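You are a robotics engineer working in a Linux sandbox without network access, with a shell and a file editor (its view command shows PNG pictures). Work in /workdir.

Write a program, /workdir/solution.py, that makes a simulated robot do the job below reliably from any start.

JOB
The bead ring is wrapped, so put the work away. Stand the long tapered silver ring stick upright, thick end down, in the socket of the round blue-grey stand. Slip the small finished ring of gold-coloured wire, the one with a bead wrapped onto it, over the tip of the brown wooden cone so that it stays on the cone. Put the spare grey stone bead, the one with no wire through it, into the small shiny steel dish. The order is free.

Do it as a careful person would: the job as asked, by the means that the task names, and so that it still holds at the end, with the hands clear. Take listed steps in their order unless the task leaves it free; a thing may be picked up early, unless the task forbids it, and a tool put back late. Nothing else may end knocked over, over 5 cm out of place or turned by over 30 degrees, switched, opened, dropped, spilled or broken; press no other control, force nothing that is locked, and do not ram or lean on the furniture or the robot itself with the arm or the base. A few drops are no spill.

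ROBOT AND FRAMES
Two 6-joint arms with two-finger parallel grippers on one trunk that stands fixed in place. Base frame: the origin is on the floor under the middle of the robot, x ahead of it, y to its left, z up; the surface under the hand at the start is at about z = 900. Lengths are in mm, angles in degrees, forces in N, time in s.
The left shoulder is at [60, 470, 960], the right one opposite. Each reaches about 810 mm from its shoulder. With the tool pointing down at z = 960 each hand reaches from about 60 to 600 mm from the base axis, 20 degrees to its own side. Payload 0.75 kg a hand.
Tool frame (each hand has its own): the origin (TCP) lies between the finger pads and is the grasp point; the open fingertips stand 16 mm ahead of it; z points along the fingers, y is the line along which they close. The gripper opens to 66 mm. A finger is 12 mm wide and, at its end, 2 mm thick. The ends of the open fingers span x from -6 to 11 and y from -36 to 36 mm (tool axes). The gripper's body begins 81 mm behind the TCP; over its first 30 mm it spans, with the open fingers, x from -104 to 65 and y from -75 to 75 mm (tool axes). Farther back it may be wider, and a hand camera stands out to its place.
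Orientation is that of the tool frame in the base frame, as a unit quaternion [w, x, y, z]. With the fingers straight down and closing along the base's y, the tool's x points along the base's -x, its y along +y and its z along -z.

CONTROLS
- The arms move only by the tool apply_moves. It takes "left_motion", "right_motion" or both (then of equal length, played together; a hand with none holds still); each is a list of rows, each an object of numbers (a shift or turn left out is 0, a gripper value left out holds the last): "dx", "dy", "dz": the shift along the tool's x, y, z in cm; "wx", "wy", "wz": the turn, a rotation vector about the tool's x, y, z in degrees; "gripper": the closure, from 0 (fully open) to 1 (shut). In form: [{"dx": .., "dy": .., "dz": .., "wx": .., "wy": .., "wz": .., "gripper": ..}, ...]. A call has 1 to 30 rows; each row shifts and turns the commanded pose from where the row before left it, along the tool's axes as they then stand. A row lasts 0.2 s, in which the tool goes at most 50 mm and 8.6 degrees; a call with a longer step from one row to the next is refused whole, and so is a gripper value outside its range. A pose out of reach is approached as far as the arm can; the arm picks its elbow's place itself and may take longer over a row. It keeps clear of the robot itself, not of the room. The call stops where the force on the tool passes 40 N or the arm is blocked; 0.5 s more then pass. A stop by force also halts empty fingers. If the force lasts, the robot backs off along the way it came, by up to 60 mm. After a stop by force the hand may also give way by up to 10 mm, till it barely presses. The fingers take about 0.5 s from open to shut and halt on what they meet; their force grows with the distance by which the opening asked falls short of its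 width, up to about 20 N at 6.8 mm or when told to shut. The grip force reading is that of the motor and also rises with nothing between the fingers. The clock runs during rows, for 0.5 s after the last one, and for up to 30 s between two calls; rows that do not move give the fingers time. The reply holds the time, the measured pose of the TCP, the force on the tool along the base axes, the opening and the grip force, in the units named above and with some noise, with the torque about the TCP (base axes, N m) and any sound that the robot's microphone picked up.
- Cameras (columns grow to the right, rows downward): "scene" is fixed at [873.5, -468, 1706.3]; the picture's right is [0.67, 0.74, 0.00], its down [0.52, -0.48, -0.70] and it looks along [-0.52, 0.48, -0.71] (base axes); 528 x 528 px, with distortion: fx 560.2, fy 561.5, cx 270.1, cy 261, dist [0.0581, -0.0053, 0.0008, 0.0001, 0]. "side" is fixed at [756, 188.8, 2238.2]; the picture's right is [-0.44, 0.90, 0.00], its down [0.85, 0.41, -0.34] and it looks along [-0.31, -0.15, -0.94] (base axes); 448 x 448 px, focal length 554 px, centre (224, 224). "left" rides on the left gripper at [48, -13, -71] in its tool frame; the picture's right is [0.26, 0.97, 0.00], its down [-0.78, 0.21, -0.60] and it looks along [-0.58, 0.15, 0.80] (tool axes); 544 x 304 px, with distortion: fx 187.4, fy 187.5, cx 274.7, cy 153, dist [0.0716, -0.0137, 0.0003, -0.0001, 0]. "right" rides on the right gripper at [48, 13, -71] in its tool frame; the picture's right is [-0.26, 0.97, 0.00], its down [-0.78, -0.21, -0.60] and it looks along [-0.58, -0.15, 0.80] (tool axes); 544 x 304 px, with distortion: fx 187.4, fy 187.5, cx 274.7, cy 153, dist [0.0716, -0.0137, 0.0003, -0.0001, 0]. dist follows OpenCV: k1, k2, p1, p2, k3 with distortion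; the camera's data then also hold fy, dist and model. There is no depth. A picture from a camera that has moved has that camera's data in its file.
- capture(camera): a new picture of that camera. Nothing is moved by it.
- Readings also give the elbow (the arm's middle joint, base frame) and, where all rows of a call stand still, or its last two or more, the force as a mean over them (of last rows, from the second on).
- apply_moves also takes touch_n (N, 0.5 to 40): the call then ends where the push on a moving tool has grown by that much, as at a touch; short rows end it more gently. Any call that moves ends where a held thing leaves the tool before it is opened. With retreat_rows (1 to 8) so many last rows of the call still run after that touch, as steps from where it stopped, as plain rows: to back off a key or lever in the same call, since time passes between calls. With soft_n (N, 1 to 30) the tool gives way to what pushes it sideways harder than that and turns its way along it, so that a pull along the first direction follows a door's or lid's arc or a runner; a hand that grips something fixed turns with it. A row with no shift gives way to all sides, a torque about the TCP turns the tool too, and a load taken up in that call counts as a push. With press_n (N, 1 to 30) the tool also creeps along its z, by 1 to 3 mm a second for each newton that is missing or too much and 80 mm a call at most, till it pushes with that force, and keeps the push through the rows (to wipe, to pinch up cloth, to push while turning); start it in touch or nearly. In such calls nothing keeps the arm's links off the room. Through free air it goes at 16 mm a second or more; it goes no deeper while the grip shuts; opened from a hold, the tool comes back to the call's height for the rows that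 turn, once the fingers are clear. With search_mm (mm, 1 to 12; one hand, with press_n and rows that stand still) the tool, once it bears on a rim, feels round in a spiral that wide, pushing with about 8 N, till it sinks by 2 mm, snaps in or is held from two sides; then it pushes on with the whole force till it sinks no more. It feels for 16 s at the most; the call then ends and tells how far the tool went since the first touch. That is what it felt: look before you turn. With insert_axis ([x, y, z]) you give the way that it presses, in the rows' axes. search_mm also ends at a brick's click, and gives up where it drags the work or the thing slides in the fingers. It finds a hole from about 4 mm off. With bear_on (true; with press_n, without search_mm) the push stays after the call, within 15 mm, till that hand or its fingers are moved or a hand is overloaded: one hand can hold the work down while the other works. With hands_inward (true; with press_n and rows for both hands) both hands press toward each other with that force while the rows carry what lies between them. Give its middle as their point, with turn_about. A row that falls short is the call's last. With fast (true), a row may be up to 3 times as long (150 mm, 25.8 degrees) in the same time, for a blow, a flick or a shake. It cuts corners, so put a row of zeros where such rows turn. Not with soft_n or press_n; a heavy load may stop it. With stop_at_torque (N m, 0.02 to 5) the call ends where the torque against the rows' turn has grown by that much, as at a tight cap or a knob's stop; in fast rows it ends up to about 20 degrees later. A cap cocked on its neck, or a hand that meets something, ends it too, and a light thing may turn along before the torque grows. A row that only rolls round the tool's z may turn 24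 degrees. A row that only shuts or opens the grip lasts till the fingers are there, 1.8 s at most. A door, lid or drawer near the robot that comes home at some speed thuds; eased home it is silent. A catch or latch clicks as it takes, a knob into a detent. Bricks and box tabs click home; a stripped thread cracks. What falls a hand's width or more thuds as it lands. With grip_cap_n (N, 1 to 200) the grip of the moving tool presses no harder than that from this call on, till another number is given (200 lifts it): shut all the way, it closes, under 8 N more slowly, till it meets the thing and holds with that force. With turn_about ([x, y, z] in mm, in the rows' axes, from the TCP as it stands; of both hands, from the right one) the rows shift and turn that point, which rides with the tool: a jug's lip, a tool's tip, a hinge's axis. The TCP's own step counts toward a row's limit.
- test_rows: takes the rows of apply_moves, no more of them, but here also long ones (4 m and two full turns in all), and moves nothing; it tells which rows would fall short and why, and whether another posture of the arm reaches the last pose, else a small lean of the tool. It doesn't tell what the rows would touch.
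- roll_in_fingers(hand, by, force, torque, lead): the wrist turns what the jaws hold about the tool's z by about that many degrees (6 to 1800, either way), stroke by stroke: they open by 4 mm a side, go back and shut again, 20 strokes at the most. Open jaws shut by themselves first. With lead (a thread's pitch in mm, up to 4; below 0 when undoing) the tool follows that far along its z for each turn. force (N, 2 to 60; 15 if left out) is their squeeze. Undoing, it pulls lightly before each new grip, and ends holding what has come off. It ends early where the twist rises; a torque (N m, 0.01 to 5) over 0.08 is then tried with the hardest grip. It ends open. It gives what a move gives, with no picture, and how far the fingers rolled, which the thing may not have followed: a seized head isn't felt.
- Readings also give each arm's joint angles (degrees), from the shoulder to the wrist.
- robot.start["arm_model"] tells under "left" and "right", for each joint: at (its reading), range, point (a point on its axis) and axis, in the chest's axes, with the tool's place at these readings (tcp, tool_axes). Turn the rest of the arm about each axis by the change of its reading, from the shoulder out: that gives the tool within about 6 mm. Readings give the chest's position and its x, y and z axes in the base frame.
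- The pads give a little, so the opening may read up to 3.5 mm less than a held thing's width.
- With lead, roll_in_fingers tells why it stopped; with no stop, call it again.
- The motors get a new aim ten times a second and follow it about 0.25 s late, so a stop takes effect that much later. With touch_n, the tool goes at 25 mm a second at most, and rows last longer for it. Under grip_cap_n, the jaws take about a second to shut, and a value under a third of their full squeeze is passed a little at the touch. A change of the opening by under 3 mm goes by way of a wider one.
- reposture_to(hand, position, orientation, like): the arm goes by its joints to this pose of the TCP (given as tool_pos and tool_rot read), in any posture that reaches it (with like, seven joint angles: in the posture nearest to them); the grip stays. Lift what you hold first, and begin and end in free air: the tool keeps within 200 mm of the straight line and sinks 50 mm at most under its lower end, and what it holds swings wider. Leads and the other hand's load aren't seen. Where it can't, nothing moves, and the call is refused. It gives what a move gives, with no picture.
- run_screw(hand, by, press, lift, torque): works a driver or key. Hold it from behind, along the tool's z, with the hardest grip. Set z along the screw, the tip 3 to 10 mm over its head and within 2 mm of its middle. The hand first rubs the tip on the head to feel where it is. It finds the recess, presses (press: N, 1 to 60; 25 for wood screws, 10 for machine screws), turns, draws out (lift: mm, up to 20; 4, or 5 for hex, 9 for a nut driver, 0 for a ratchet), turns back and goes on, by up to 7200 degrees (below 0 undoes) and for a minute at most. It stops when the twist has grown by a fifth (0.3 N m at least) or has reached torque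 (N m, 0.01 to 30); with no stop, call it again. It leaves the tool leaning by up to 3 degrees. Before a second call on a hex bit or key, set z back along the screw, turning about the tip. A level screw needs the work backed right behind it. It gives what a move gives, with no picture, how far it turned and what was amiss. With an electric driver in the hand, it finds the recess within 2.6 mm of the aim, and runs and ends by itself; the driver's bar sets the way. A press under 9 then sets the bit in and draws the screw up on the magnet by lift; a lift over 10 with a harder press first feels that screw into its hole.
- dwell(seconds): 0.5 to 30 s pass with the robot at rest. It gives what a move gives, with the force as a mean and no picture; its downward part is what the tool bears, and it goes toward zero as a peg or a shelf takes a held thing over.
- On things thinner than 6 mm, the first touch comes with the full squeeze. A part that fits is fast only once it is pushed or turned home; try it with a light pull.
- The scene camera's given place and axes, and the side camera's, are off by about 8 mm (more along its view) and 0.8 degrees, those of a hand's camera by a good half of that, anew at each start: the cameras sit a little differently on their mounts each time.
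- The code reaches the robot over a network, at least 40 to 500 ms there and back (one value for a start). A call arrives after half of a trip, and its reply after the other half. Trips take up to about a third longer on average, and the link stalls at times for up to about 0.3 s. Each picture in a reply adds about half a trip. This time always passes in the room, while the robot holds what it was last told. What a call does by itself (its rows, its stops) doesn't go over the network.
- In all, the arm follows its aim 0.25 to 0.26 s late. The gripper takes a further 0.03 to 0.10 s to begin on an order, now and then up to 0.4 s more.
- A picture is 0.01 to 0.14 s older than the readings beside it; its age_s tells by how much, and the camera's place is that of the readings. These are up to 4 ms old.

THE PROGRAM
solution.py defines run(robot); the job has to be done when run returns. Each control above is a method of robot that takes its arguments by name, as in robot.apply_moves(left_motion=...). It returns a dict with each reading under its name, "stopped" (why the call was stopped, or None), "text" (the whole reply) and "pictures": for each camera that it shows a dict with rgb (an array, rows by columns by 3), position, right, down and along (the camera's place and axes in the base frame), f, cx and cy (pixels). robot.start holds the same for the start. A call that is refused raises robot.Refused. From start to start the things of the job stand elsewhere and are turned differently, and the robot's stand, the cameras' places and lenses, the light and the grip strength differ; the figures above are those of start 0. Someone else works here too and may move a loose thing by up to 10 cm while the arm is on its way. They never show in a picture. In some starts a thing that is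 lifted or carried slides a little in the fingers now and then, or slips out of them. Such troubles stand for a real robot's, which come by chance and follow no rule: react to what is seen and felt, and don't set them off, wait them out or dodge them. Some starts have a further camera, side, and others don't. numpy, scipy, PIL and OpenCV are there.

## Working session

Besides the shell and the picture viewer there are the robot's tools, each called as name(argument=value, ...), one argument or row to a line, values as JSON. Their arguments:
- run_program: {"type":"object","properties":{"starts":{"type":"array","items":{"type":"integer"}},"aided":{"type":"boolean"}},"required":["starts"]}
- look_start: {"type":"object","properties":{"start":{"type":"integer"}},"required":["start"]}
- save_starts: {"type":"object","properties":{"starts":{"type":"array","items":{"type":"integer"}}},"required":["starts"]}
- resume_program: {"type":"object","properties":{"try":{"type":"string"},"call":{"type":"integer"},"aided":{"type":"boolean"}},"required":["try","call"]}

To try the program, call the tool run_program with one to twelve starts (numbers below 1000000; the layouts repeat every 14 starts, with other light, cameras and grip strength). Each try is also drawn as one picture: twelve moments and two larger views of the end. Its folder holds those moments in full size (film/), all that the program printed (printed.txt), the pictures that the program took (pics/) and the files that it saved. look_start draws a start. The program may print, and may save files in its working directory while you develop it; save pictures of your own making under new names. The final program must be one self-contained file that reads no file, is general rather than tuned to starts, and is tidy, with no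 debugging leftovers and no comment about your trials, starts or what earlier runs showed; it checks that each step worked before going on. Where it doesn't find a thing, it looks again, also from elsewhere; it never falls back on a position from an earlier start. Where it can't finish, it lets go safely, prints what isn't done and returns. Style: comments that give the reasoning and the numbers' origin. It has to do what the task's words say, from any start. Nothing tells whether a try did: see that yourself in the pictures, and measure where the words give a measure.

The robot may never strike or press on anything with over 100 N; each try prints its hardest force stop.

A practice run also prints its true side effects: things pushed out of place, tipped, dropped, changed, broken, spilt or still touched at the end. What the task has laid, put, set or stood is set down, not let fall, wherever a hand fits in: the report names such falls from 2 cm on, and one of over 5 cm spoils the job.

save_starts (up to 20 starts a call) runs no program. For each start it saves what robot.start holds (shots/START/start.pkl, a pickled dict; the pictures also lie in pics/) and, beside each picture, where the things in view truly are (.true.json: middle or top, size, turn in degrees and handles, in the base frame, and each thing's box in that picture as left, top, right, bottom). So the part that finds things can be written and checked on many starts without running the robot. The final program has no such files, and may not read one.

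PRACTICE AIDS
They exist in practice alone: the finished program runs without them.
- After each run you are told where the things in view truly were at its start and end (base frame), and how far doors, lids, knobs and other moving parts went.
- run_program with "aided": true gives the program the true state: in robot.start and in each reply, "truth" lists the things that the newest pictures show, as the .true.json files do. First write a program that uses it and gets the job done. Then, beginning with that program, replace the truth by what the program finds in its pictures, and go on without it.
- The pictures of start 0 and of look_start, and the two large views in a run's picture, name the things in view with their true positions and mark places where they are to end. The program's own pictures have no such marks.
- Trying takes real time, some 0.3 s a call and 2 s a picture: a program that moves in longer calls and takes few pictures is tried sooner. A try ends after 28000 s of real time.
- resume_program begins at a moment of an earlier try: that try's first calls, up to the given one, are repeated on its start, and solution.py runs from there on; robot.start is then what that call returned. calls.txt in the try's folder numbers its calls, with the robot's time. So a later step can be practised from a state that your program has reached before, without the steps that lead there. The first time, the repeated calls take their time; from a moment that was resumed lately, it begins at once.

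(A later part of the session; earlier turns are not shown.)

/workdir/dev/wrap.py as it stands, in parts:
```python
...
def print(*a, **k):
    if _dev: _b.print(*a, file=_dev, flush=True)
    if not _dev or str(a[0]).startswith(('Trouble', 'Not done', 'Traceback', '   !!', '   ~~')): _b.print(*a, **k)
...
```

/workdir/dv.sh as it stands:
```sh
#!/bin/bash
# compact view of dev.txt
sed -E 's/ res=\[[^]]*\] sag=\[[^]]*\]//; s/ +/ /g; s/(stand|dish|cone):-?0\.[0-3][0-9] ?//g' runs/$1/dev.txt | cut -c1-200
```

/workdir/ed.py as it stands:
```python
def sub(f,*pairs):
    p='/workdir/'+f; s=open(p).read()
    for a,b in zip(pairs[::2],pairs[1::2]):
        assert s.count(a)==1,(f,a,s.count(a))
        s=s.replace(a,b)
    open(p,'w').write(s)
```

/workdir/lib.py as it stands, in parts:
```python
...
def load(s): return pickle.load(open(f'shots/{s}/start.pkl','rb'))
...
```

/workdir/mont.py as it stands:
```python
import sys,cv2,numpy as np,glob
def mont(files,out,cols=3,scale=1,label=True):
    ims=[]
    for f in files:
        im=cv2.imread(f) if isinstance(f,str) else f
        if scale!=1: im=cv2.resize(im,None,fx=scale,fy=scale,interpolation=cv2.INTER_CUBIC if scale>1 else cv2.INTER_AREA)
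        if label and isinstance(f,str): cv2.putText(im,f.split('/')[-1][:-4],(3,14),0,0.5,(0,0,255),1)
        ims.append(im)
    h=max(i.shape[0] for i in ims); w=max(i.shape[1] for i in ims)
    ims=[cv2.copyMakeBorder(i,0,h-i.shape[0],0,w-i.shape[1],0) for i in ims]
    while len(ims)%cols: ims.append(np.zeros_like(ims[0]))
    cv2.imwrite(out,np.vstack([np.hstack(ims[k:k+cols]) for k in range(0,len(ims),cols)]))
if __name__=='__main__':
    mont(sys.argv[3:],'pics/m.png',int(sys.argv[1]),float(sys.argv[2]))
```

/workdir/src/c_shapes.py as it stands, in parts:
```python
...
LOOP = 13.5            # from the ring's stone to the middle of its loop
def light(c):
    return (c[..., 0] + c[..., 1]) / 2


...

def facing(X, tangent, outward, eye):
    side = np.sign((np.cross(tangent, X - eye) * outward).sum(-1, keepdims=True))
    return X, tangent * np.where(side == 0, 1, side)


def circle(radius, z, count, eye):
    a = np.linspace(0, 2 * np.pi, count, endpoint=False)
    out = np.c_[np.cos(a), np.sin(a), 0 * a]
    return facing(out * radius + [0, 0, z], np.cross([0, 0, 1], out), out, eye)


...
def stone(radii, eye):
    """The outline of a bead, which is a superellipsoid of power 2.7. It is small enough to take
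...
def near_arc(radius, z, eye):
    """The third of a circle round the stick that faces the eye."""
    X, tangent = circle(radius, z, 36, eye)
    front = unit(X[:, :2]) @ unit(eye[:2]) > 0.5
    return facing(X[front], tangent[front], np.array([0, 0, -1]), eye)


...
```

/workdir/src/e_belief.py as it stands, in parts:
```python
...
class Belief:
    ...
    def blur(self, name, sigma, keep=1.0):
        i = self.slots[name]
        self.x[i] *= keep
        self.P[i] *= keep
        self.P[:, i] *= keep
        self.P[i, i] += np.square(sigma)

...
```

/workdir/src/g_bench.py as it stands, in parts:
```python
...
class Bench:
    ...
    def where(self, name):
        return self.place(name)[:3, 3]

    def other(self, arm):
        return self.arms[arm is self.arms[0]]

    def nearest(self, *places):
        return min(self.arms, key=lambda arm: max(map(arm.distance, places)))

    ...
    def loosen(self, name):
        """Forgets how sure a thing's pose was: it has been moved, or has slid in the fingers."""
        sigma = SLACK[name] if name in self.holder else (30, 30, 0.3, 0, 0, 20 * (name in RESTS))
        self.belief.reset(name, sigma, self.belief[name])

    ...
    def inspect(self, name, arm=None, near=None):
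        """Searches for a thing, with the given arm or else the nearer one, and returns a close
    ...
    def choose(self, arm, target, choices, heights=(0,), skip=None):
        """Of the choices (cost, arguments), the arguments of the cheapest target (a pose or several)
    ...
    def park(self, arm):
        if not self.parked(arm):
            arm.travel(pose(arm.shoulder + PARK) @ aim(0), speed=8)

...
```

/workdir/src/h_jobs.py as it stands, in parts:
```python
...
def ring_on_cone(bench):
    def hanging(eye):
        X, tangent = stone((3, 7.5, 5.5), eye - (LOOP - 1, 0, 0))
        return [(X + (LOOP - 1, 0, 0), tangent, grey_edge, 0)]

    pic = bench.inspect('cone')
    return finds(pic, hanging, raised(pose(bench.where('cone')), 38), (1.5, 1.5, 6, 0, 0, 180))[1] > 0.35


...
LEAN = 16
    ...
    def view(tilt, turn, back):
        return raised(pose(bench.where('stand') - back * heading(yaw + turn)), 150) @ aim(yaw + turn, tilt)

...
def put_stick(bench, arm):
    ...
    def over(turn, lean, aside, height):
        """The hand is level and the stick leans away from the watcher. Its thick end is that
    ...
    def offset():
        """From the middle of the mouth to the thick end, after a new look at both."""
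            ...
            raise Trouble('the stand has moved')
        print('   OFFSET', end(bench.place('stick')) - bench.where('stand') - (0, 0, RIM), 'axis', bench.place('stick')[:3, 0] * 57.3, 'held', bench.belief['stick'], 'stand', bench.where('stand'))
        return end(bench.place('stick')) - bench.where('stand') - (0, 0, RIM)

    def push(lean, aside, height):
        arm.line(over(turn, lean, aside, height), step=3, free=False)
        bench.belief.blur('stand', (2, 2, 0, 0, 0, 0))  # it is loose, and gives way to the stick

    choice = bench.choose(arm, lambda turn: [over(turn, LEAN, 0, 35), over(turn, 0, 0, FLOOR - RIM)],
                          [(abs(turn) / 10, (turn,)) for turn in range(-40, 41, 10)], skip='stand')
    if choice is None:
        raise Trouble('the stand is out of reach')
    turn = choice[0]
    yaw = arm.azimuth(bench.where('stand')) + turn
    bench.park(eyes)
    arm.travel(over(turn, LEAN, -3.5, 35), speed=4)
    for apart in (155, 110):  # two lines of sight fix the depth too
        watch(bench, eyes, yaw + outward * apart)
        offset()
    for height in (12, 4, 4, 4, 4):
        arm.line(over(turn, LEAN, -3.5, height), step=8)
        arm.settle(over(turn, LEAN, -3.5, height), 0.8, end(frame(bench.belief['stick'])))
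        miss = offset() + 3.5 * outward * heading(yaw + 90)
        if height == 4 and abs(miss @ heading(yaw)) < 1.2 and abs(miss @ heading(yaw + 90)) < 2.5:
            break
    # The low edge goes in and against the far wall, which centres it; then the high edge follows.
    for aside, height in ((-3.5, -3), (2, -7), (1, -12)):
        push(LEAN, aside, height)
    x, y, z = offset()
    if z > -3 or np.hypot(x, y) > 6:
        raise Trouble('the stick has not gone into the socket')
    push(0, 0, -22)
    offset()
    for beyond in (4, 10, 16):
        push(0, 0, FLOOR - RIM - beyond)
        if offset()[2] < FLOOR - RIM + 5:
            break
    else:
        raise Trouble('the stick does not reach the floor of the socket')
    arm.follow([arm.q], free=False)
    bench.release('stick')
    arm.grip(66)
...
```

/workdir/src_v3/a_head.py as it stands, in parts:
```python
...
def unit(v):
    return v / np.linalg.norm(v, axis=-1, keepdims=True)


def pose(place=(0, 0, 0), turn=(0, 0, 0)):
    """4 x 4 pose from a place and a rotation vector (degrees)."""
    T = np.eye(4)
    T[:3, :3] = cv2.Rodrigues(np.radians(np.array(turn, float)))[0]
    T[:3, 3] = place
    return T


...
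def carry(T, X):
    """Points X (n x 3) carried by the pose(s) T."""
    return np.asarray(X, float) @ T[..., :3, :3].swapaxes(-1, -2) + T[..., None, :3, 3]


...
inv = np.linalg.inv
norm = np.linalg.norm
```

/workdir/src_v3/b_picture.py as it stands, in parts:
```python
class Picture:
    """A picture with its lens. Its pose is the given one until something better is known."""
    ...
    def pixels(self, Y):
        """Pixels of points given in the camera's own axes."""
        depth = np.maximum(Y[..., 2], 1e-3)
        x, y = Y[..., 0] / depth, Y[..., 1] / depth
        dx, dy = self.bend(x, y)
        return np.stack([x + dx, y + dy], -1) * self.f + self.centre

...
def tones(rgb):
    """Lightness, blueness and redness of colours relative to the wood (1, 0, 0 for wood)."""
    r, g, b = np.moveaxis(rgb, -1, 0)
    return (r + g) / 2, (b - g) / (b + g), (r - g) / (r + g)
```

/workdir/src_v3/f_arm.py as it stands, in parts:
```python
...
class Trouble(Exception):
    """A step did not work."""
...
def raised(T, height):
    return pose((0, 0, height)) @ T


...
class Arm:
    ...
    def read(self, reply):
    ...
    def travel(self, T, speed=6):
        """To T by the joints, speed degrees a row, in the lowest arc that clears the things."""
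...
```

View /workdir/pics/m.png

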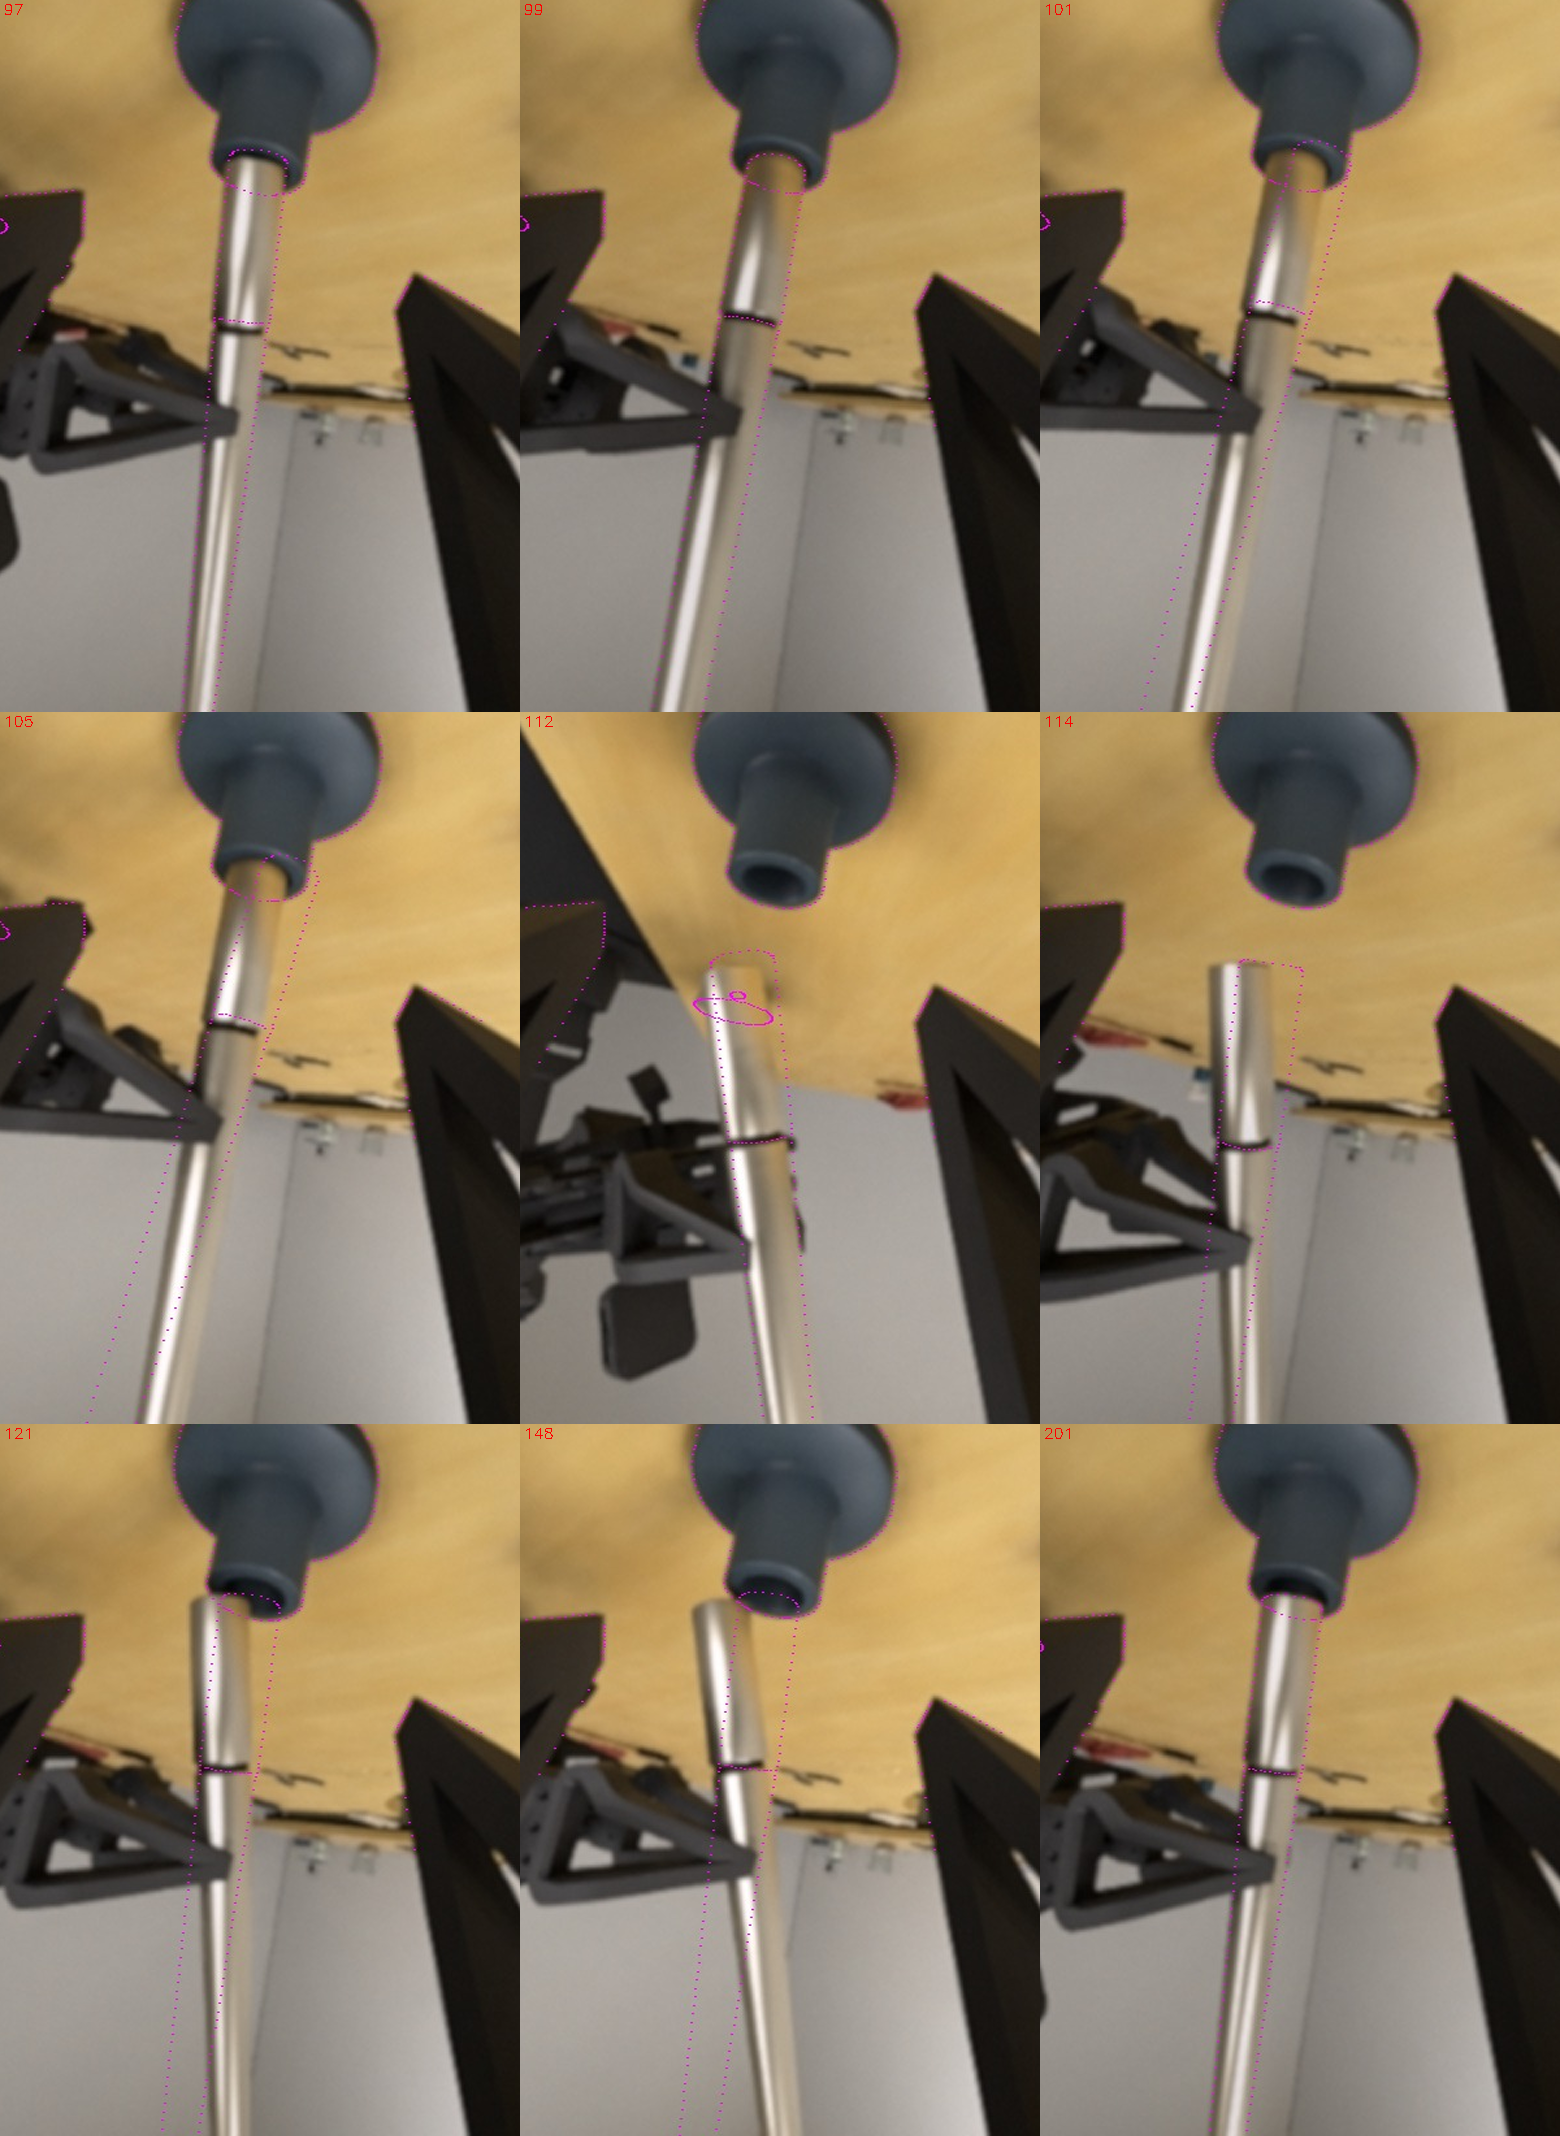

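```bash
cd /workdir && ls /tmp/01*_start*.pkl | wc -l && cat > t27.py <<'E'
exec(open('rp.py').read().split("if __name__")[0])
finds=_finds
def bright(i,o,u): return (light(o)-np.maximum(light(i),light(u)))/0.1
def bluer(i,o,u): return (tones(i)[1]-tones(u)[1])/0.1
def greyer(i,o,u): return ((tones(i)[1]-tones(i)[2])-np.maximum(tones(u)[1]-tones(u)[2],0))/0.1
def loop(eye):
    X,t=circle(9.9,0,36,eye); f=unit(X[:,:2])@unit(eye[:2])>0.3
    return [(X[f],t[f],bright,0.7)]
def hang(cue):
  def hanging(eye):
    X, tangent = stone((3, 7.5, 5.5), eye - (LOOP - 1, 0, 0))
    return [(X + (LOOP - 1, 0, 0), tangent, cue, 0)]
  return hanging
ims=[]
for f in sorted(glob.glob('/tmp/01[0-3]_start*.pkl')):
    L=pickle.load(open(f,'rb')); neg=[];pos=[]; on=False; was=False
    for d in L:
        P=d['places']
        if 'ring' in d['holder'] and P['ring'][2,3]>940: was=True
        if d['holder'] or d['tool'][2,3]<1015 or 'cone' not in P: continue
        pic=Picture(d['data']); pic.pose=d['cam']
        Y=carry(inv(pic.pose),[P['cone'][:3,3]])
        if not(norm(Y)<250 and norm(pic.pixels(Y)[0]-(275,85))<50): continue
        if len(pos if was else neg)>=2: continue
        v,sc=finds(pic,loop,raised(pose(P['cone'][:3,3]),42),(1.5,1.5,8,10,10,0))
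        s=[finds(pic,hang(c),raised(pose(P['cone'][:3,3]),38),(1.5,1.5,6,0,0,180))[1] for c in (grey_edge,bluer,greyer)]
        (pos if was else neg).append(f'{sc:.2f}|'+'/'.join(f'{x:.2f}' for x in s))
    print(f[5:-4],'pos',*pos,'neg',*neg)
E
timeout 500 python3 t27.py
```

```text
27
010_start0 pos 0.12|0.60/0.61/0.23 neg 0.01|0.21/0.41/0.10
010_start1 pos 0.62|0.60/0.65/-0.03 neg 0.03|0.00/0.29/0.04 0.11|0.03/0.32/-0.29
011_start10 pos neg -0.03|0.13/0.38/0.10 -0.02|0.12/0.37/0.13
011_start13 pos 0.44|0.63/0.56/0.34 neg -0.13|0.11/0.27/-0.08
011_start3 pos 0.25|0.64/0.61/0.37 neg -0.10|0.20/0.35/-0.17
011_start4 pos 0.05|0.59/0.58/0.29 neg -0.05|0.11/0.30/-0.12
011_start6 pos 0.45|0.61/0.49/0.36 neg -0.03|0.09/0.36/0.12
011_start7 pos neg 0.02|0.05/0.35/-0.10
011_start8 pos 0.53|0.55/0.33/0.17 neg 0.04|-0.20/0.29/0.05
011_start9 pos 0.53|0.58/0.59/0.32 neg 0.01|0.17/0.39/0.19
012_start10 pos 0.56|0.65/0.62/0.39 neg -0.02|0.14/0.38/0.12
012_start11 pos 0.39|0.65/0.51/0.29 neg 0.03|0.08/0.27/-0.11
012_start12 pos 0.39|0.73/0.58/0.36 neg -0.03|0.19/0.33/-0.15 0.02|0.09/0.29/-0.28
012_start2 pos 0.36|0.49/0.66/-0.20 neg
012_start5 pos 0.40|0.55/0.57/-0.02 neg 0.02|-0.07/0.31/-0.12
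012_start7 pos 0.34|0.58/0.59/0.23 neg -0.00|0.11/0.41/-0.03
013_start11 pos 0.60|0.72/0.51/0.37 neg 0.03|0.07/0.26/-0.07
013_start14 pos 0.05|0.55/0.70/0.21 neg -0.03|0.09/0.28/-0.12
013_start15 pos 0.73|0.12/0.42/-0.00 0.74|0.05/0.44/-0.01 neg
013_start16 pos 0.38|0.53/0.61/-0.05 neg 0.03|0.25/0.45/0.13 0.01|0.24/0.39/0.12
013_start17 pos 0.15|0.35/0.62/-0.09 0.23|0.41/0.56/0.10 neg 0.03|-0.00/0.32/-0.19
013_start18 pos 0.51|0.70/0.53/0.00 neg
013_start19 pos 0.34|0.46/0.61/0.34 neg -0.05|0.01/0.23/-0.02
013_start20 pos 0.71|0.72/0.30/0.35 neg -0.02|-0.08/0.31/0.10
013_start21 pos 0.48|0.71/0.62/0.27 neg -0.01|0.11/0.39/-0.05
013_start23 pos 0.55|0.56/0.52/0.25 0.47|0.51/0.52/0.27 neg 0.05|0.08/0.30/-0.02
013_start24 pos 0.37|0.63/0.58/0.38 neg -0.05|0.13/0.31/0.09
```

```bash
cd /workdir && cp -r src src_v4 && cat > /tmp/e.py <<'E'
import sys; sys.path.insert(0,'/workdir')
from ed import sub
sub('src/c_shapes.py',
'''def facing(X, tangent, outward, eye):''',
'''def bright_line(inner, on, outer):
    return (light(on) - np.maximum(light(inner), light(outer))) / 0.1


def facing(X, tangent, outward, eye):''',
'''    """The third of a circle round the stick that faces the eye."""''',
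'''    """The third of a circle round a solid that faces the eye."""''')
sub('src/h_jobs.py',
'''    pic = bench.inspect('cone')
    return finds(pic, hanging, raised(pose(bench.where('cone')), 38), (1.5, 1.5, 6, 0, 0, 180))[1] > 0.35
''',
'''    def wire(eye):
        X, tangent = circle(9.9, 0, 36, eye)
        front = unit(X[:, :2]) @ unit(eye[:2]) > 0.3
        return [(X[front], tangent[front], bright_line, 0.7)]

    def shows(pic):
        """The cone hides either the stone or the wire's free side. Together they score over 0.5,
        a bare cone under 0.3."""
        cone = pose(bench.where('cone'))
        return pic and (finds(pic, hanging, raised(cone, 38), (1.5, 1.5, 6, 0, 0, 180))[1]
                        + finds(pic, wire, raised(cone, 42), (1.5, 1.5, 8, 10, 10, 0))[1]) > 0.4

    if shows(bench.inspect('cone')):
        return True
    X = bench.where('cone')[:2]
    return shows(bench.view('cone', X, bench.other(bench.nearest(X))))
''',
'''        bench.belief.blur('stand', (2, 2, 0, 0, 0, 0))  # it is loose, and gives way to the stick
''',
'''        # The stand is loose and gives way, and the stick may turn and slide in the fingers.
        bench.belief.blur('stand', (2, 2, 0, 0, 0, 0))
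        bench.belief.blur('stick', (1.5, 0, 0.5, 0, 1.5, 0))
''',
'''    bench.park(eyes)
    arm.travel(over(turn, LEAN, -3.5, 35), speed=4)
''',
'''    bench.park(eyes)
    bench.loosen('stick')
    arm.travel(over(turn, LEAN, -3.5, 35), speed=4)
''',
'''    for aside, height in ((-3.5, -3), (2, -7), (1, -12)):
        push(LEAN, aside, height)
    x, y, z = offset()
    if z > -3 or np.hypot(x, y) > 6:
        raise Trouble('the stick has not gone into the socket')
    push(0, 0, -22)
    offset()
''',
'''    # The heights asked lie some 3 mm too deep, since the joints' friction holds the hand back.
    for aside, height in ((-3.5, -3), (3, -4), (3, -8), (1, -12)):
        push(LEAN, aside, height)
    check_depth(3)
    push(0, 0, -22)
    check_depth(12)
''',
'''    choice = bench.choose(arm, lambda turn: [over(turn, LEAN, 0, 35)''',
'''    def check_depth(least):
        x, y, z = offset()
        if -z < least or np.hypot(x, y) > 7:
            raise Trouble('the stick has not gone into the socket')

    choice = bench.choose(arm, lambda turn: [over(turn, LEAN, 0, 35)''')
E
python3 /tmp/e.py && ./build.sh dev
```

```text
1450 solution.py
```

run_program(
  starts=[15,16,17,22,23,25,26,27],
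  aided=true,
)

```text
start 15: the program ran to its end; ended at 331 s after 110 calls; force stops 0; side effects: none; picture: runs/014_start15/film.png
truly, at the start (base frame, mm): stone bead middle [285.0, -406.0, 903.0], turned -43.0 degrees; weighing dish middle [469.0, -376.0, 915.0], turned -32.0 degrees; wrapped bead ring middle [369.0, 69.0, 904.0], turned -59.0 degrees; ring cone middle [436.0, 23.0, 939.0], turned -107.0 degrees; ring stick middle [645.0, -211.0, 910.0], turned -90.0 degrees; ring stick stand socket top [360.0, -70.0, 912.0], turned -90.0 degrees; ring stick stand middle [360.0, -70.0, 930.0], turned -90.0 degrees; rawhide mallet middle [563.0, 541.0, 919.0], turned 86.0 degrees; steel bench block middle [630.0, 350.0, 909.0], turned -82.0 degrees
truly, at the end (base frame, mm): stone bead middle [470.0, -376.0, 907.0], turned 13.0 degrees; weighing dish middle [469.0, -376.0, 915.0], turned -32.0 degrees; wrapped bead ring middle [437.0, 21.0, 942.0], turned -55.0 degrees; ring cone middle [435.0, 24.0, 939.0], turned -106.0 degrees; ring stick middle [360.0, -70.0, 1057.0], turned -44.0 degrees; ring stick stand socket top [360.0, -70.0, 912.0], turned -90.0 degrees; rawhide mallet middle [563.0, 541.0, 919.0], turned 86.0 degrees; steel bench block middle [630.0, 350.0, 909.0], turned -82.0 degrees
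truly, parts that move: measuring drawer slides from 0 (shut) to 340 (open) mm: 0 at the start, 0 to 0 on the way, 0 at the end; chain-nose pliers handle turns from 34 (shut) to 0 (open) degrees: 34 at the start, 34 to 34 on the way, 34 at the end; wire nippers handle turns from 20 (shut) to 0 (open) degrees: 20 at the start, 20 to 20 on the way, 20 at the end

start 16: the program ran to its end; ended at 306 s after 110 calls; force stops 0; side effects: none; picture: runs/014_start16/film.png
truly, at the start (base frame, mm): stone bead middle [466.0, -262.0, 903.0], turned 144.0 degrees; weighing dish middle [417.0, -363.0, 915.0], turned 9.0 degrees; wrapped bead ring middle [304.0, 69.0, 904.0], turned 20.0 degrees; ring cone middle [471.0, 121.0, 939.0], turned 177.0 degrees; ring stick middle [645.0, -161.0, 910.0], turned -90.0 degrees; ring stick stand socket top [360.0, -20.0, 912.0], turned -90.0 degrees; ring stick stand middle [360.0, -20.0, 930.0], turned -90.0 degrees
truly, at the end (base frame, mm): stone bead middle [417.0, -363.0, 907.0], turned -156.0 degrees; weighing dish middle [417.0, -363.0, 915.0], turned 9.0 degrees; wrapped bead ring middle [468.0, 123.0, 942.0], turned 139.0 degrees; ring cone middle [471.0, 121.0, 939.0], turned 177.0 degrees; ring stick middle [360.0, -20.0, 1057.0], turned -42.0 degrees; ring stick stand socket top [360.0, -20.0, 912.0], turned -90.0 degrees; steel bench block middle [630.0, 400.0, 909.0], turned -82.0 degrees
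truly, parts that move: wire nippers handle turns from 20 (shut) to 0 (open) degrees: 20 at the start, 20 to 20 on the way, 20 at the end; rings drawer slides from 0 (shut) to 340 (open) mm: 0 at the start, 0 to 0 on the way, 0 at the end

start 17: the program ran to its end; ended at 342 s after 114 calls; force stops 0; side effects: none; picture: runs/014_start17/film.png
truly, at the start (base frame, mm): stone bead middle [388.0, -265.0, 903.0], turned 177.0 degrees; weighing dish middle [457.0, -388.0, 915.0], turned -176.0 degrees; wrapped bead ring middle [273.0, 142.0, 904.0], turned 138.0 degrees; ring cone middle [438.0, 170.0, 939.0], turned -166.0 degrees; ring stick middle [645.0, -211.0, 910.0], turned -90.0 degrees; ring stick stand socket top [360.0, -70.0, 912.0], turned -90.0 degrees; wire tail middle [249.0, 129.0, 903.0], turned 139.0 degrees; ring stick stand middle [360.0, -70.0, 930.0], turned -90.0 degrees
truly, at the end (base frame, mm): stone bead middle [458.0, -387.0, 907.0], turned -171.0 degrees; weighing dish middle [457.0, -388.0, 915.0], turned -176.0 degrees; wrapped bead ring middle [435.0, 172.0, 942.0], turned 142.0 degrees; ring cone middle [438.0, 170.0, 939.0], turned -166.0 degrees; ring stick middle [360.0, -70.0, 1057.0], turned -44.0 degrees; ring stick stand socket top [360.0, -70.0, 912.0], turned -90.0 degrees; rawhide mallet middle [563.0, 541.0, 919.0], turned 86.0 degrees; steel bench block middle [630.0, 350.0, 909.0], turned -82.0 degrees
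truly, parts that move: rings drawer slides from 0 (shut) to 340 (open) mm: 0 at the start, 0 to 0 on the way, 0 at the end; wire nippers handle turns from 20 (shut) to 0 (open) degrees: 20 at the start, 20 to 20 on the way, 20 at the end; chain-nose pliers handle turns from 34 (shut) to 0 (open) degrees: 34 at the start, 34 to 34 on the way, 34 at the end

start 22: the program ran to its end; ended at 339 s after 119 calls; force stops 0; side effects: none; picture: runs/014_start22/film.png
truly, at the start (base frame, mm): weighing dish middle [427.0, -350.0, 915.0], turned 38.0 degrees; wrapped bead ring middle [268.0, 71.0, 904.0], turned -129.0 degrees; ring cone middle [470.0, 54.0, 939.0], turned -41.0 degrees; ring stick middle [645.0, -211.0, 910.0], turned -90.0 degrees; ring stick stand socket top [360.0, -70.0, 912.0], turned -90.0 degrees; rawhide mallet middle [563.0, 541.0, 919.0], turned 86.0 degrees; ring stick stand middle [360.0, -70.0, 930.0], turned -90.0 degrees; steel bench block middle [630.0, 350.0, 909.0], turned -82.0 degrees; green ring box lid middle [720.0, 490.0, 932.0], turned to -0.0 degrees (shut 0.0, open 95.0); ring box middle [720.0, 490.0, 912.0], turned -90.0 degrees
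truly, at the end (base frame, mm): weighing dish middle [427.0, -350.0, 915.0], turned 38.0 degrees; wrapped bead ring middle [468.0, 56.0, 943.0], turned 131.0 degrees; ring cone middle [470.0, 54.0, 939.0], turned -41.0 degrees; ring stick middle [360.0, -70.0, 1057.0], turned -44.0 degrees; ring stick stand socket top [360.0, -70.0, 912.0], turned -90.0 degrees; rawhide mallet middle [563.0, 541.0, 919.0], turned 86.0 degrees; steel bench block middle [630.0, 350.0, 909.0], turned -82.0 degrees
truly, parts that move: green ring box lid turns from 0 (shut) to 95 (open) degrees: -0 at the start, -0 to -0 on the way, -0 at the end; wire nippers handle turns from 20 (shut) to 0 (open) degrees: 20 at the start, 20 to 20 on the way, 20 at the end

start 23: the program ran to its end; ended at 300 s after 111 calls; force stops 0; side effects: none; picture: runs/014_start23/film.png
truly, at the start (base frame, mm): stone bead middle [438.0, -281.0, 903.0], turned 134.0 degrees; weighing dish middle [309.0, -332.0, 915.0], turned 85.0 degrees; wrapped bead ring middle [339.0, 165.0, 904.0], turned 166.0 degrees; ring cone middle [467.0, 85.0, 939.0], turned 80.0 degrees; ring stick middle [645.0, -161.0, 910.0], turned -90.0 degrees; ring stick stand socket top [360.0, -20.0, 912.0], turned -90.0 degrees; ring stick stand middle [360.0, -20.0, 930.0], turned -90.0 degrees
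truly, at the end (base frame, mm): stone bead middle [309.0, -331.0, 907.0], turned -153.0 degrees; weighing dish middle [309.0, -332.0, 915.0], turned 85.0 degrees; wrapped bead ring middle [465.0, 87.0, 942.0], turned 135.0 degrees; ring cone middle [467.0, 85.0, 939.0], turned 80.0 degrees; ring stick middle [360.0, -20.0, 1057.0], turned -42.0 degrees; ring stick stand socket top [360.0, -20.0, 912.0], turned -90.0 degrees; steel bench block middle [630.0, 400.0, 909.0], turned -82.0 degrees
truly, parts that move: wire nippers handle turns from 20 (shut) to 0 (open) degrees: 20 at the start, 20 to 20 on the way, 20 at the end

start 25: the program ran to its end; ended at 410 s after 122 calls; force stops 0; side effects: none; picture: runs/014_start25/film.png
truly, at the start (base frame, mm): stone bead middle [374.0, -233.0, 903.0], turned -137.0 degrees; weighing dish middle [305.0, -228.0, 915.0], turned -8.0 degrees; wrapped bead ring middle [262.0, 201.0, 904.0], turned 58.0 degrees; ring cone middle [481.0, 54.0, 939.0], turned 80.0 degrees; ring stick middle [645.0, -111.0, 910.0], turned -90.0 degrees; ring stick stand socket top [360.0, 30.0, 912.0], turned -90.0 degrees; ring stick stand middle [360.0, 30.0, 930.0], turned -90.0 degrees
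truly, at the end (base frame, mm): stone bead middle [307.0, -226.0, 907.0], turned -110.0 degrees; weighing dish middle [305.0, -228.0, 915.0], turned -8.0 degrees; wrapped bead ring middle [511.0, -19.0, 942.0], turned 129.0 degrees; ring cone middle [513.0, -22.0, 939.0], turned 83.0 degrees; ring stick middle [360.0, 30.0, 1057.0], turned -38.0 degrees; ring stick stand socket top [360.0, 30.0, 912.0], turned -90.0 degrees; steel bench block middle [630.0, 450.0, 909.0], turned -82.0 degrees; measuring drawer middle [456.0, -645.0, 767.0], slid to 0.0 (shut 0.0, open 340.0)
truly, parts that move: measuring drawer slides from 0 (shut) to 340 (open) mm: 0 at the start, 0 to 0 on the way, 0 at the end; wire nippers handle turns from 20 (shut) to 0 (open) degrees: 20 at the start, 20 to 20 on the way, 20 at the end

start 26: the program ran to its end; ended at 308 s after 115 calls; force stops 0; side effects: none; picture: runs/014_start26/film.png
truly, at the start (base frame, mm): stone bead middle [372.0, -311.0, 903.0], turned 133.0 degrees; weighing dish middle [458.0, -371.0, 915.0], turned -45.0 degrees; wrapped bead ring middle [300.0, 126.0, 904.0], turned 132.0 degrees; ring cone middle [423.0, 220.0, 939.0], turned -25.0 degrees; ring stick middle [645.0, -161.0, 910.0], turned -90.0 degrees; ring stick stand socket top [360.0, -20.0, 912.0], turned -90.0 degrees; ring stick stand middle [360.0, -20.0, 930.0], turned -90.0 degrees
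truly, at the end (base frame, mm): stone bead middle [458.0, -368.0, 907.0], turned -167.0 degrees; weighing dish middle [458.0, -371.0, 915.0], turned -45.0 degrees; wrapped bead ring middle [420.0, 221.0, 942.0], turned 156.0 degrees; ring cone middle [423.0, 220.0, 939.0], turned -25.0 degrees; ring stick middle [361.0, -20.0, 1057.0], turned -41.0 degrees; ring stick stand socket top [360.0, -20.0, 912.0], turned -90.0 degrees; rawhide mallet middle [563.0, 591.0, 919.0], turned 86.0 degrees; steel bench block middle [630.0, 400.0, 909.0], turned -82.0 degrees
truly, parts that move: rings drawer slides from 0 (shut) to 340 (open) mm: 0 at the start, 0 to 0 on the way, 0 at the end; wire nippers handle turns from 20 (shut) to 0 (open) degrees: 20 at the start, 20 to 20 on the way, 20 at the end; chain-nose pliers handle turns from 34 (shut) to 0 (open) degrees: 34 at the start, 34 to 34 on the way, 34 at the end; green ring box lid turns from 0 (shut) to 95 (open) degrees: -0 at the start, -0 to -0 on the way, -0 at the end

start 27: the program ran to its end; ended at 333 s after 115 calls; force stops 0; side effects: none; picture: runs/014_start27/film.png
truly, at the start (base frame, mm): stone bead middle [285.0, -99.0, 903.0], turned -45.0 degrees; weighing dish middle [329.0, -239.0, 915.0], turned 71.0 degrees; wrapped bead ring middle [282.0, 14.0, 904.0], turned -162.0 degrees; ring cone middle [416.0, 153.0, 939.0], turned -112.0 degrees; ring stick middle [645.0, -111.0, 910.0], turned -90.0 degrees; ring stick stand socket top [360.0, 30.0, 912.0], turned -90.0 degrees; ring stick stand middle [360.0, 30.0, 930.0], turned -90.0 degrees; wire tail middle [281.0, -13.0, 903.0], turned -161.0 degrees
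truly, at the end (base frame, mm): stone bead middle [328.0, -237.0, 907.0], turned 42.0 degrees; weighing dish middle [329.0, -239.0, 915.0], turned 71.0 degrees; wrapped bead ring middle [413.0, 155.0, 942.0], turned 136.0 degrees; ring cone middle [416.0, 153.0, 939.0], turned -112.0 degrees; ring stick middle [360.0, 30.0, 1057.0], turned -38.0 degrees; ring stick stand socket top [360.0, 30.0, 912.0], turned -90.0 degrees; steel bench block middle [630.0, 450.0, 909.0], turned -82.0 degrees; wire tail middle [390.0, 143.0, 937.0], turned 135.0 degrees; rawhide mallet middle [563.0, 641.0, 919.0], turned 86.0 degrees; measuring drawer middle [456.0, -645.0, 767.0], slid to 0.0 (shut 0.0, open 340.0)
truly, parts that move: measuring drawer slides from 0 (shut) to 340 (open) mm: 0 at the start, 0 to 0 on the way, 0 at the end
```

```bash
cd /workdir && ./dv.sh 014_start22 | grep -E 'LOOK|GRIP|FINDS' | head -42 | cut -c1-150; grep -h FINDS runs/014_start*/dev.txt | awk '{print $NF}' | tr '\n' ' '
```

```text
 FINDS [1.03 3.07 0.69 0. 0. 0. ] 0.88
 LOOK 3 l ('cone',) ok 4.3s fing:0.97 [m4 d8.7 n60 r0.34] stand:0.80 stand:0.41 socket:0.88 [m3 d2.3 n62 r0.19] cone:0.86 [m0 d0.6 n72 r0.22] dish:0.6
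 LOOK 5 l ('stand',) ok 2.6s stand:0.87 [m0 d2.7 n95 r0.19] cone:0.92 [m0 d0.4 n84 r0.20] dish:0.78 stand:0.87
 LOOK 8 r ('stand',) ok 2.3s fing:0.98 [m6 d8.1 n59 r0.37] stand:0.71 [m3 d14.6 n77 r0.30] cone:0.92 [m2 d3.6 n83 r0.27] dish:0.98 stand:0.69
 LOOK 10 r ('stick',) ok 5.2s lying_stick*:0.77 lying_stick*:0.75 lying_stick*:0.77 lying_stick*:0.49 lying_stick*:0.49 [m1 d3.5 n72 r0.58]
 LOOK 12 r ('dish',) ok 1.7s dish:0.88 stand:0.42 [m0 d1.6 n72 r0.49]
 LOOK 14 r ('bead',) ok 2.8s dish:0.45 bead*:0.95 ring*:0.50 [m0 d0.1 n40 r0.17]
 LOOK 16 r ('bead',) ok 2.1s bead:0.94 [m0 d1.7 n40 r0.19]
 LOOK 20 r ('bead',) ok 2.0s bead:0.85 [m1 d1.4 n40 r0.24]
 LOOK 25 r ('bead',) ok 1.4s bead:0.86 [m0 d0.7 n40 r0.22]
 26 r GRIP (0, 6) gap=10.8 gf=8.5 tip=[ 272.5 -310.7 899.7]
 LOOK 29 r ('dish',) ok 0.5s dish:0.55 [m1 d2.2 n51 r0.49]
 LOOK 31 r ('dish',) ok 0.4s dish:0.52 [m1 d0.6 n44 r0.36]
 32 r GRIP (24.8,) gap=24.8 gf=0.0 tip=[ 427.6 -353.6 907.3]
 LOOK 35 r ('dish',) ok 0.2s dish:0.89 [m0 d1.0 n72 r0.34]
 FINDS [1.48 1.54 0. 0. 0. 3.35] 0.94
 LOOK 38 l ('ring',) ok 1.4s stand:0.90 [m0 d0.2 n106 r0.22] ring*:0.81 [m0 d0.3 n52 r0.55]
 LOOK 40 l ('ring',) ok 0.7s ring:0.69 [m0 d1.0 n47 r0.60]
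 LOOK 44 l ('ring',) ok 0.5s ring:0.66 [m1 d0.7 n36 r0.64]
 45 l GRIP (0, 10) gap=19.9 gf=9.7 tip=[276.6 73.9 900.6]
 LOOK 47 l ('ring',) ok 0.8s ring:0.78 [m0 d0.5 n44 r0.49]
 LOOK 49 l ('cone',) ok 0.9s cone:0.79 [m0 d0.5 n45 r0.23] ring:0.77 [m0 d0.2 n44 r0.47]
 LOOK 51 l ('cone',) ok 1.0s cone:0.67 [m1 d1.7 n49 r0.29] ring:0.74 [m0 d0.1 n46 r0.47]
 LOOK 54 l ('cone',) ok 0.9s cone:0.75 [m0 d0.3 n70 r0.25] ring:0.52 [m1 d0.0 n34 r0.51]
 55 l GRIP (35.9,) gap=36.0 gf=0.0 tip=[478.1 49.6 952.4]
 LOOK 58 l ('cone',) ok 0.8s stand:0.81 [m0 d0.9 n61 r0.20] cone:0.84 [m0 d0.2 n66 r0.24]
 FINDS [ -0.28 -1.13 -1.2 0. 0. 125.68] 0.53
 FINDS [ 0.3 -0.66 -3.9 4.07 9.42 0. ] 0.61
 LOOK 61 r ('stand',) ok 0.8s stand:0.76 [m0 d1.0 n78 r0.38] cone:0.91 [m2 d2.6 n80 r0.32]
 LOOK 63 r ('stick',) ok 1.2s lying_stick:0.82 [m1 d2.3 n79 r0.64]
 LOOK 65 r ('stick',) ok 0.5s lying_stick:0.90 [m1 d2.0 n79 r0.73]
 LOOK 71 r ('stick',) ok 0.6s lying_stick:0.90 [m4 d1.8 n81 r0.68]
 72 r GRIP (0, 200) gap=24.7 gf=20.2 tip=[ 534.3 -214.6 907.7]
 76 r GRIP (52.7,) gap=52.9 gf=0.0 tip=[ 430.1 -213.9 915.4]
 LOOK 78 r ('stick',) ok 0.7s dish:0.59 lying_stick:0.82 [m0 d1.4 n76 r0.72]
 LOOK 80 r ('stick',) ok 0.5s lying_stick:0.60 [m1 d1.8 n60 r0.71]
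 LOOK 85 r ('stick',) ok 0.4s lying_stick:0.57 [m2 d1.9 n50 r0.58]
 86 r GRIP (0, 200) gap=21.8 gf=20.3 tip=[ 503.3 -212.7 907.9]
 LOOK 91 l ('stand', 'stick') ok 1.1s stand:0.88 [m0 d1.6 n109 r0.18] raised_stick:0.79 [m1 d1.2 n87 r0.64]
 LOOK 93 l ('stand', 'stick') ok 1.8s stand:0.90 [m0 d1.3 n108 r0.20] cone:0.89 [m0 d0.6 n82 r0.33] raised_stick:0.78 [m1 d1.4 n111 r0.58]
 LOOK 98 l ('stand', 'stick') ok 2.2s stand:0.86 [m0 d0.1 n107 r0.32] cone:0.89 [m0 d0.2 n80 r0.28] raised_stick:0.83 [m0 d0.6 n123 r0.56]
 LOOK 103 l ('stand', 'stick') ok 2.0s stand:0.76 [m0 d0.2 n96 r0.22] cone:0.88 [m0 d0.1 n81 r0.32] raised_stick:0.84 [m0 d0.6 n133 r0.50]
0.99 1.0 0.52 0.96 0.82 0.14 0.77 0.76 0.86 0.76 0.65 0.61 0.76 0.99 1.0 0.28 0.95 0.79 0.4 0.29 0.74 0.88 0.94 0.53 0.61 0.74 0.79 0.88 0.55 0.47 0.68 0.16 0.99 1.0 0.95 0.12 0.94 0.27 0.37 0.58 0.72 1.0 1.0 0.93 0.73 0.72 0.23 0.79 1.0 1.0 0.95 0.91 0.61 0.38 0.74 
```

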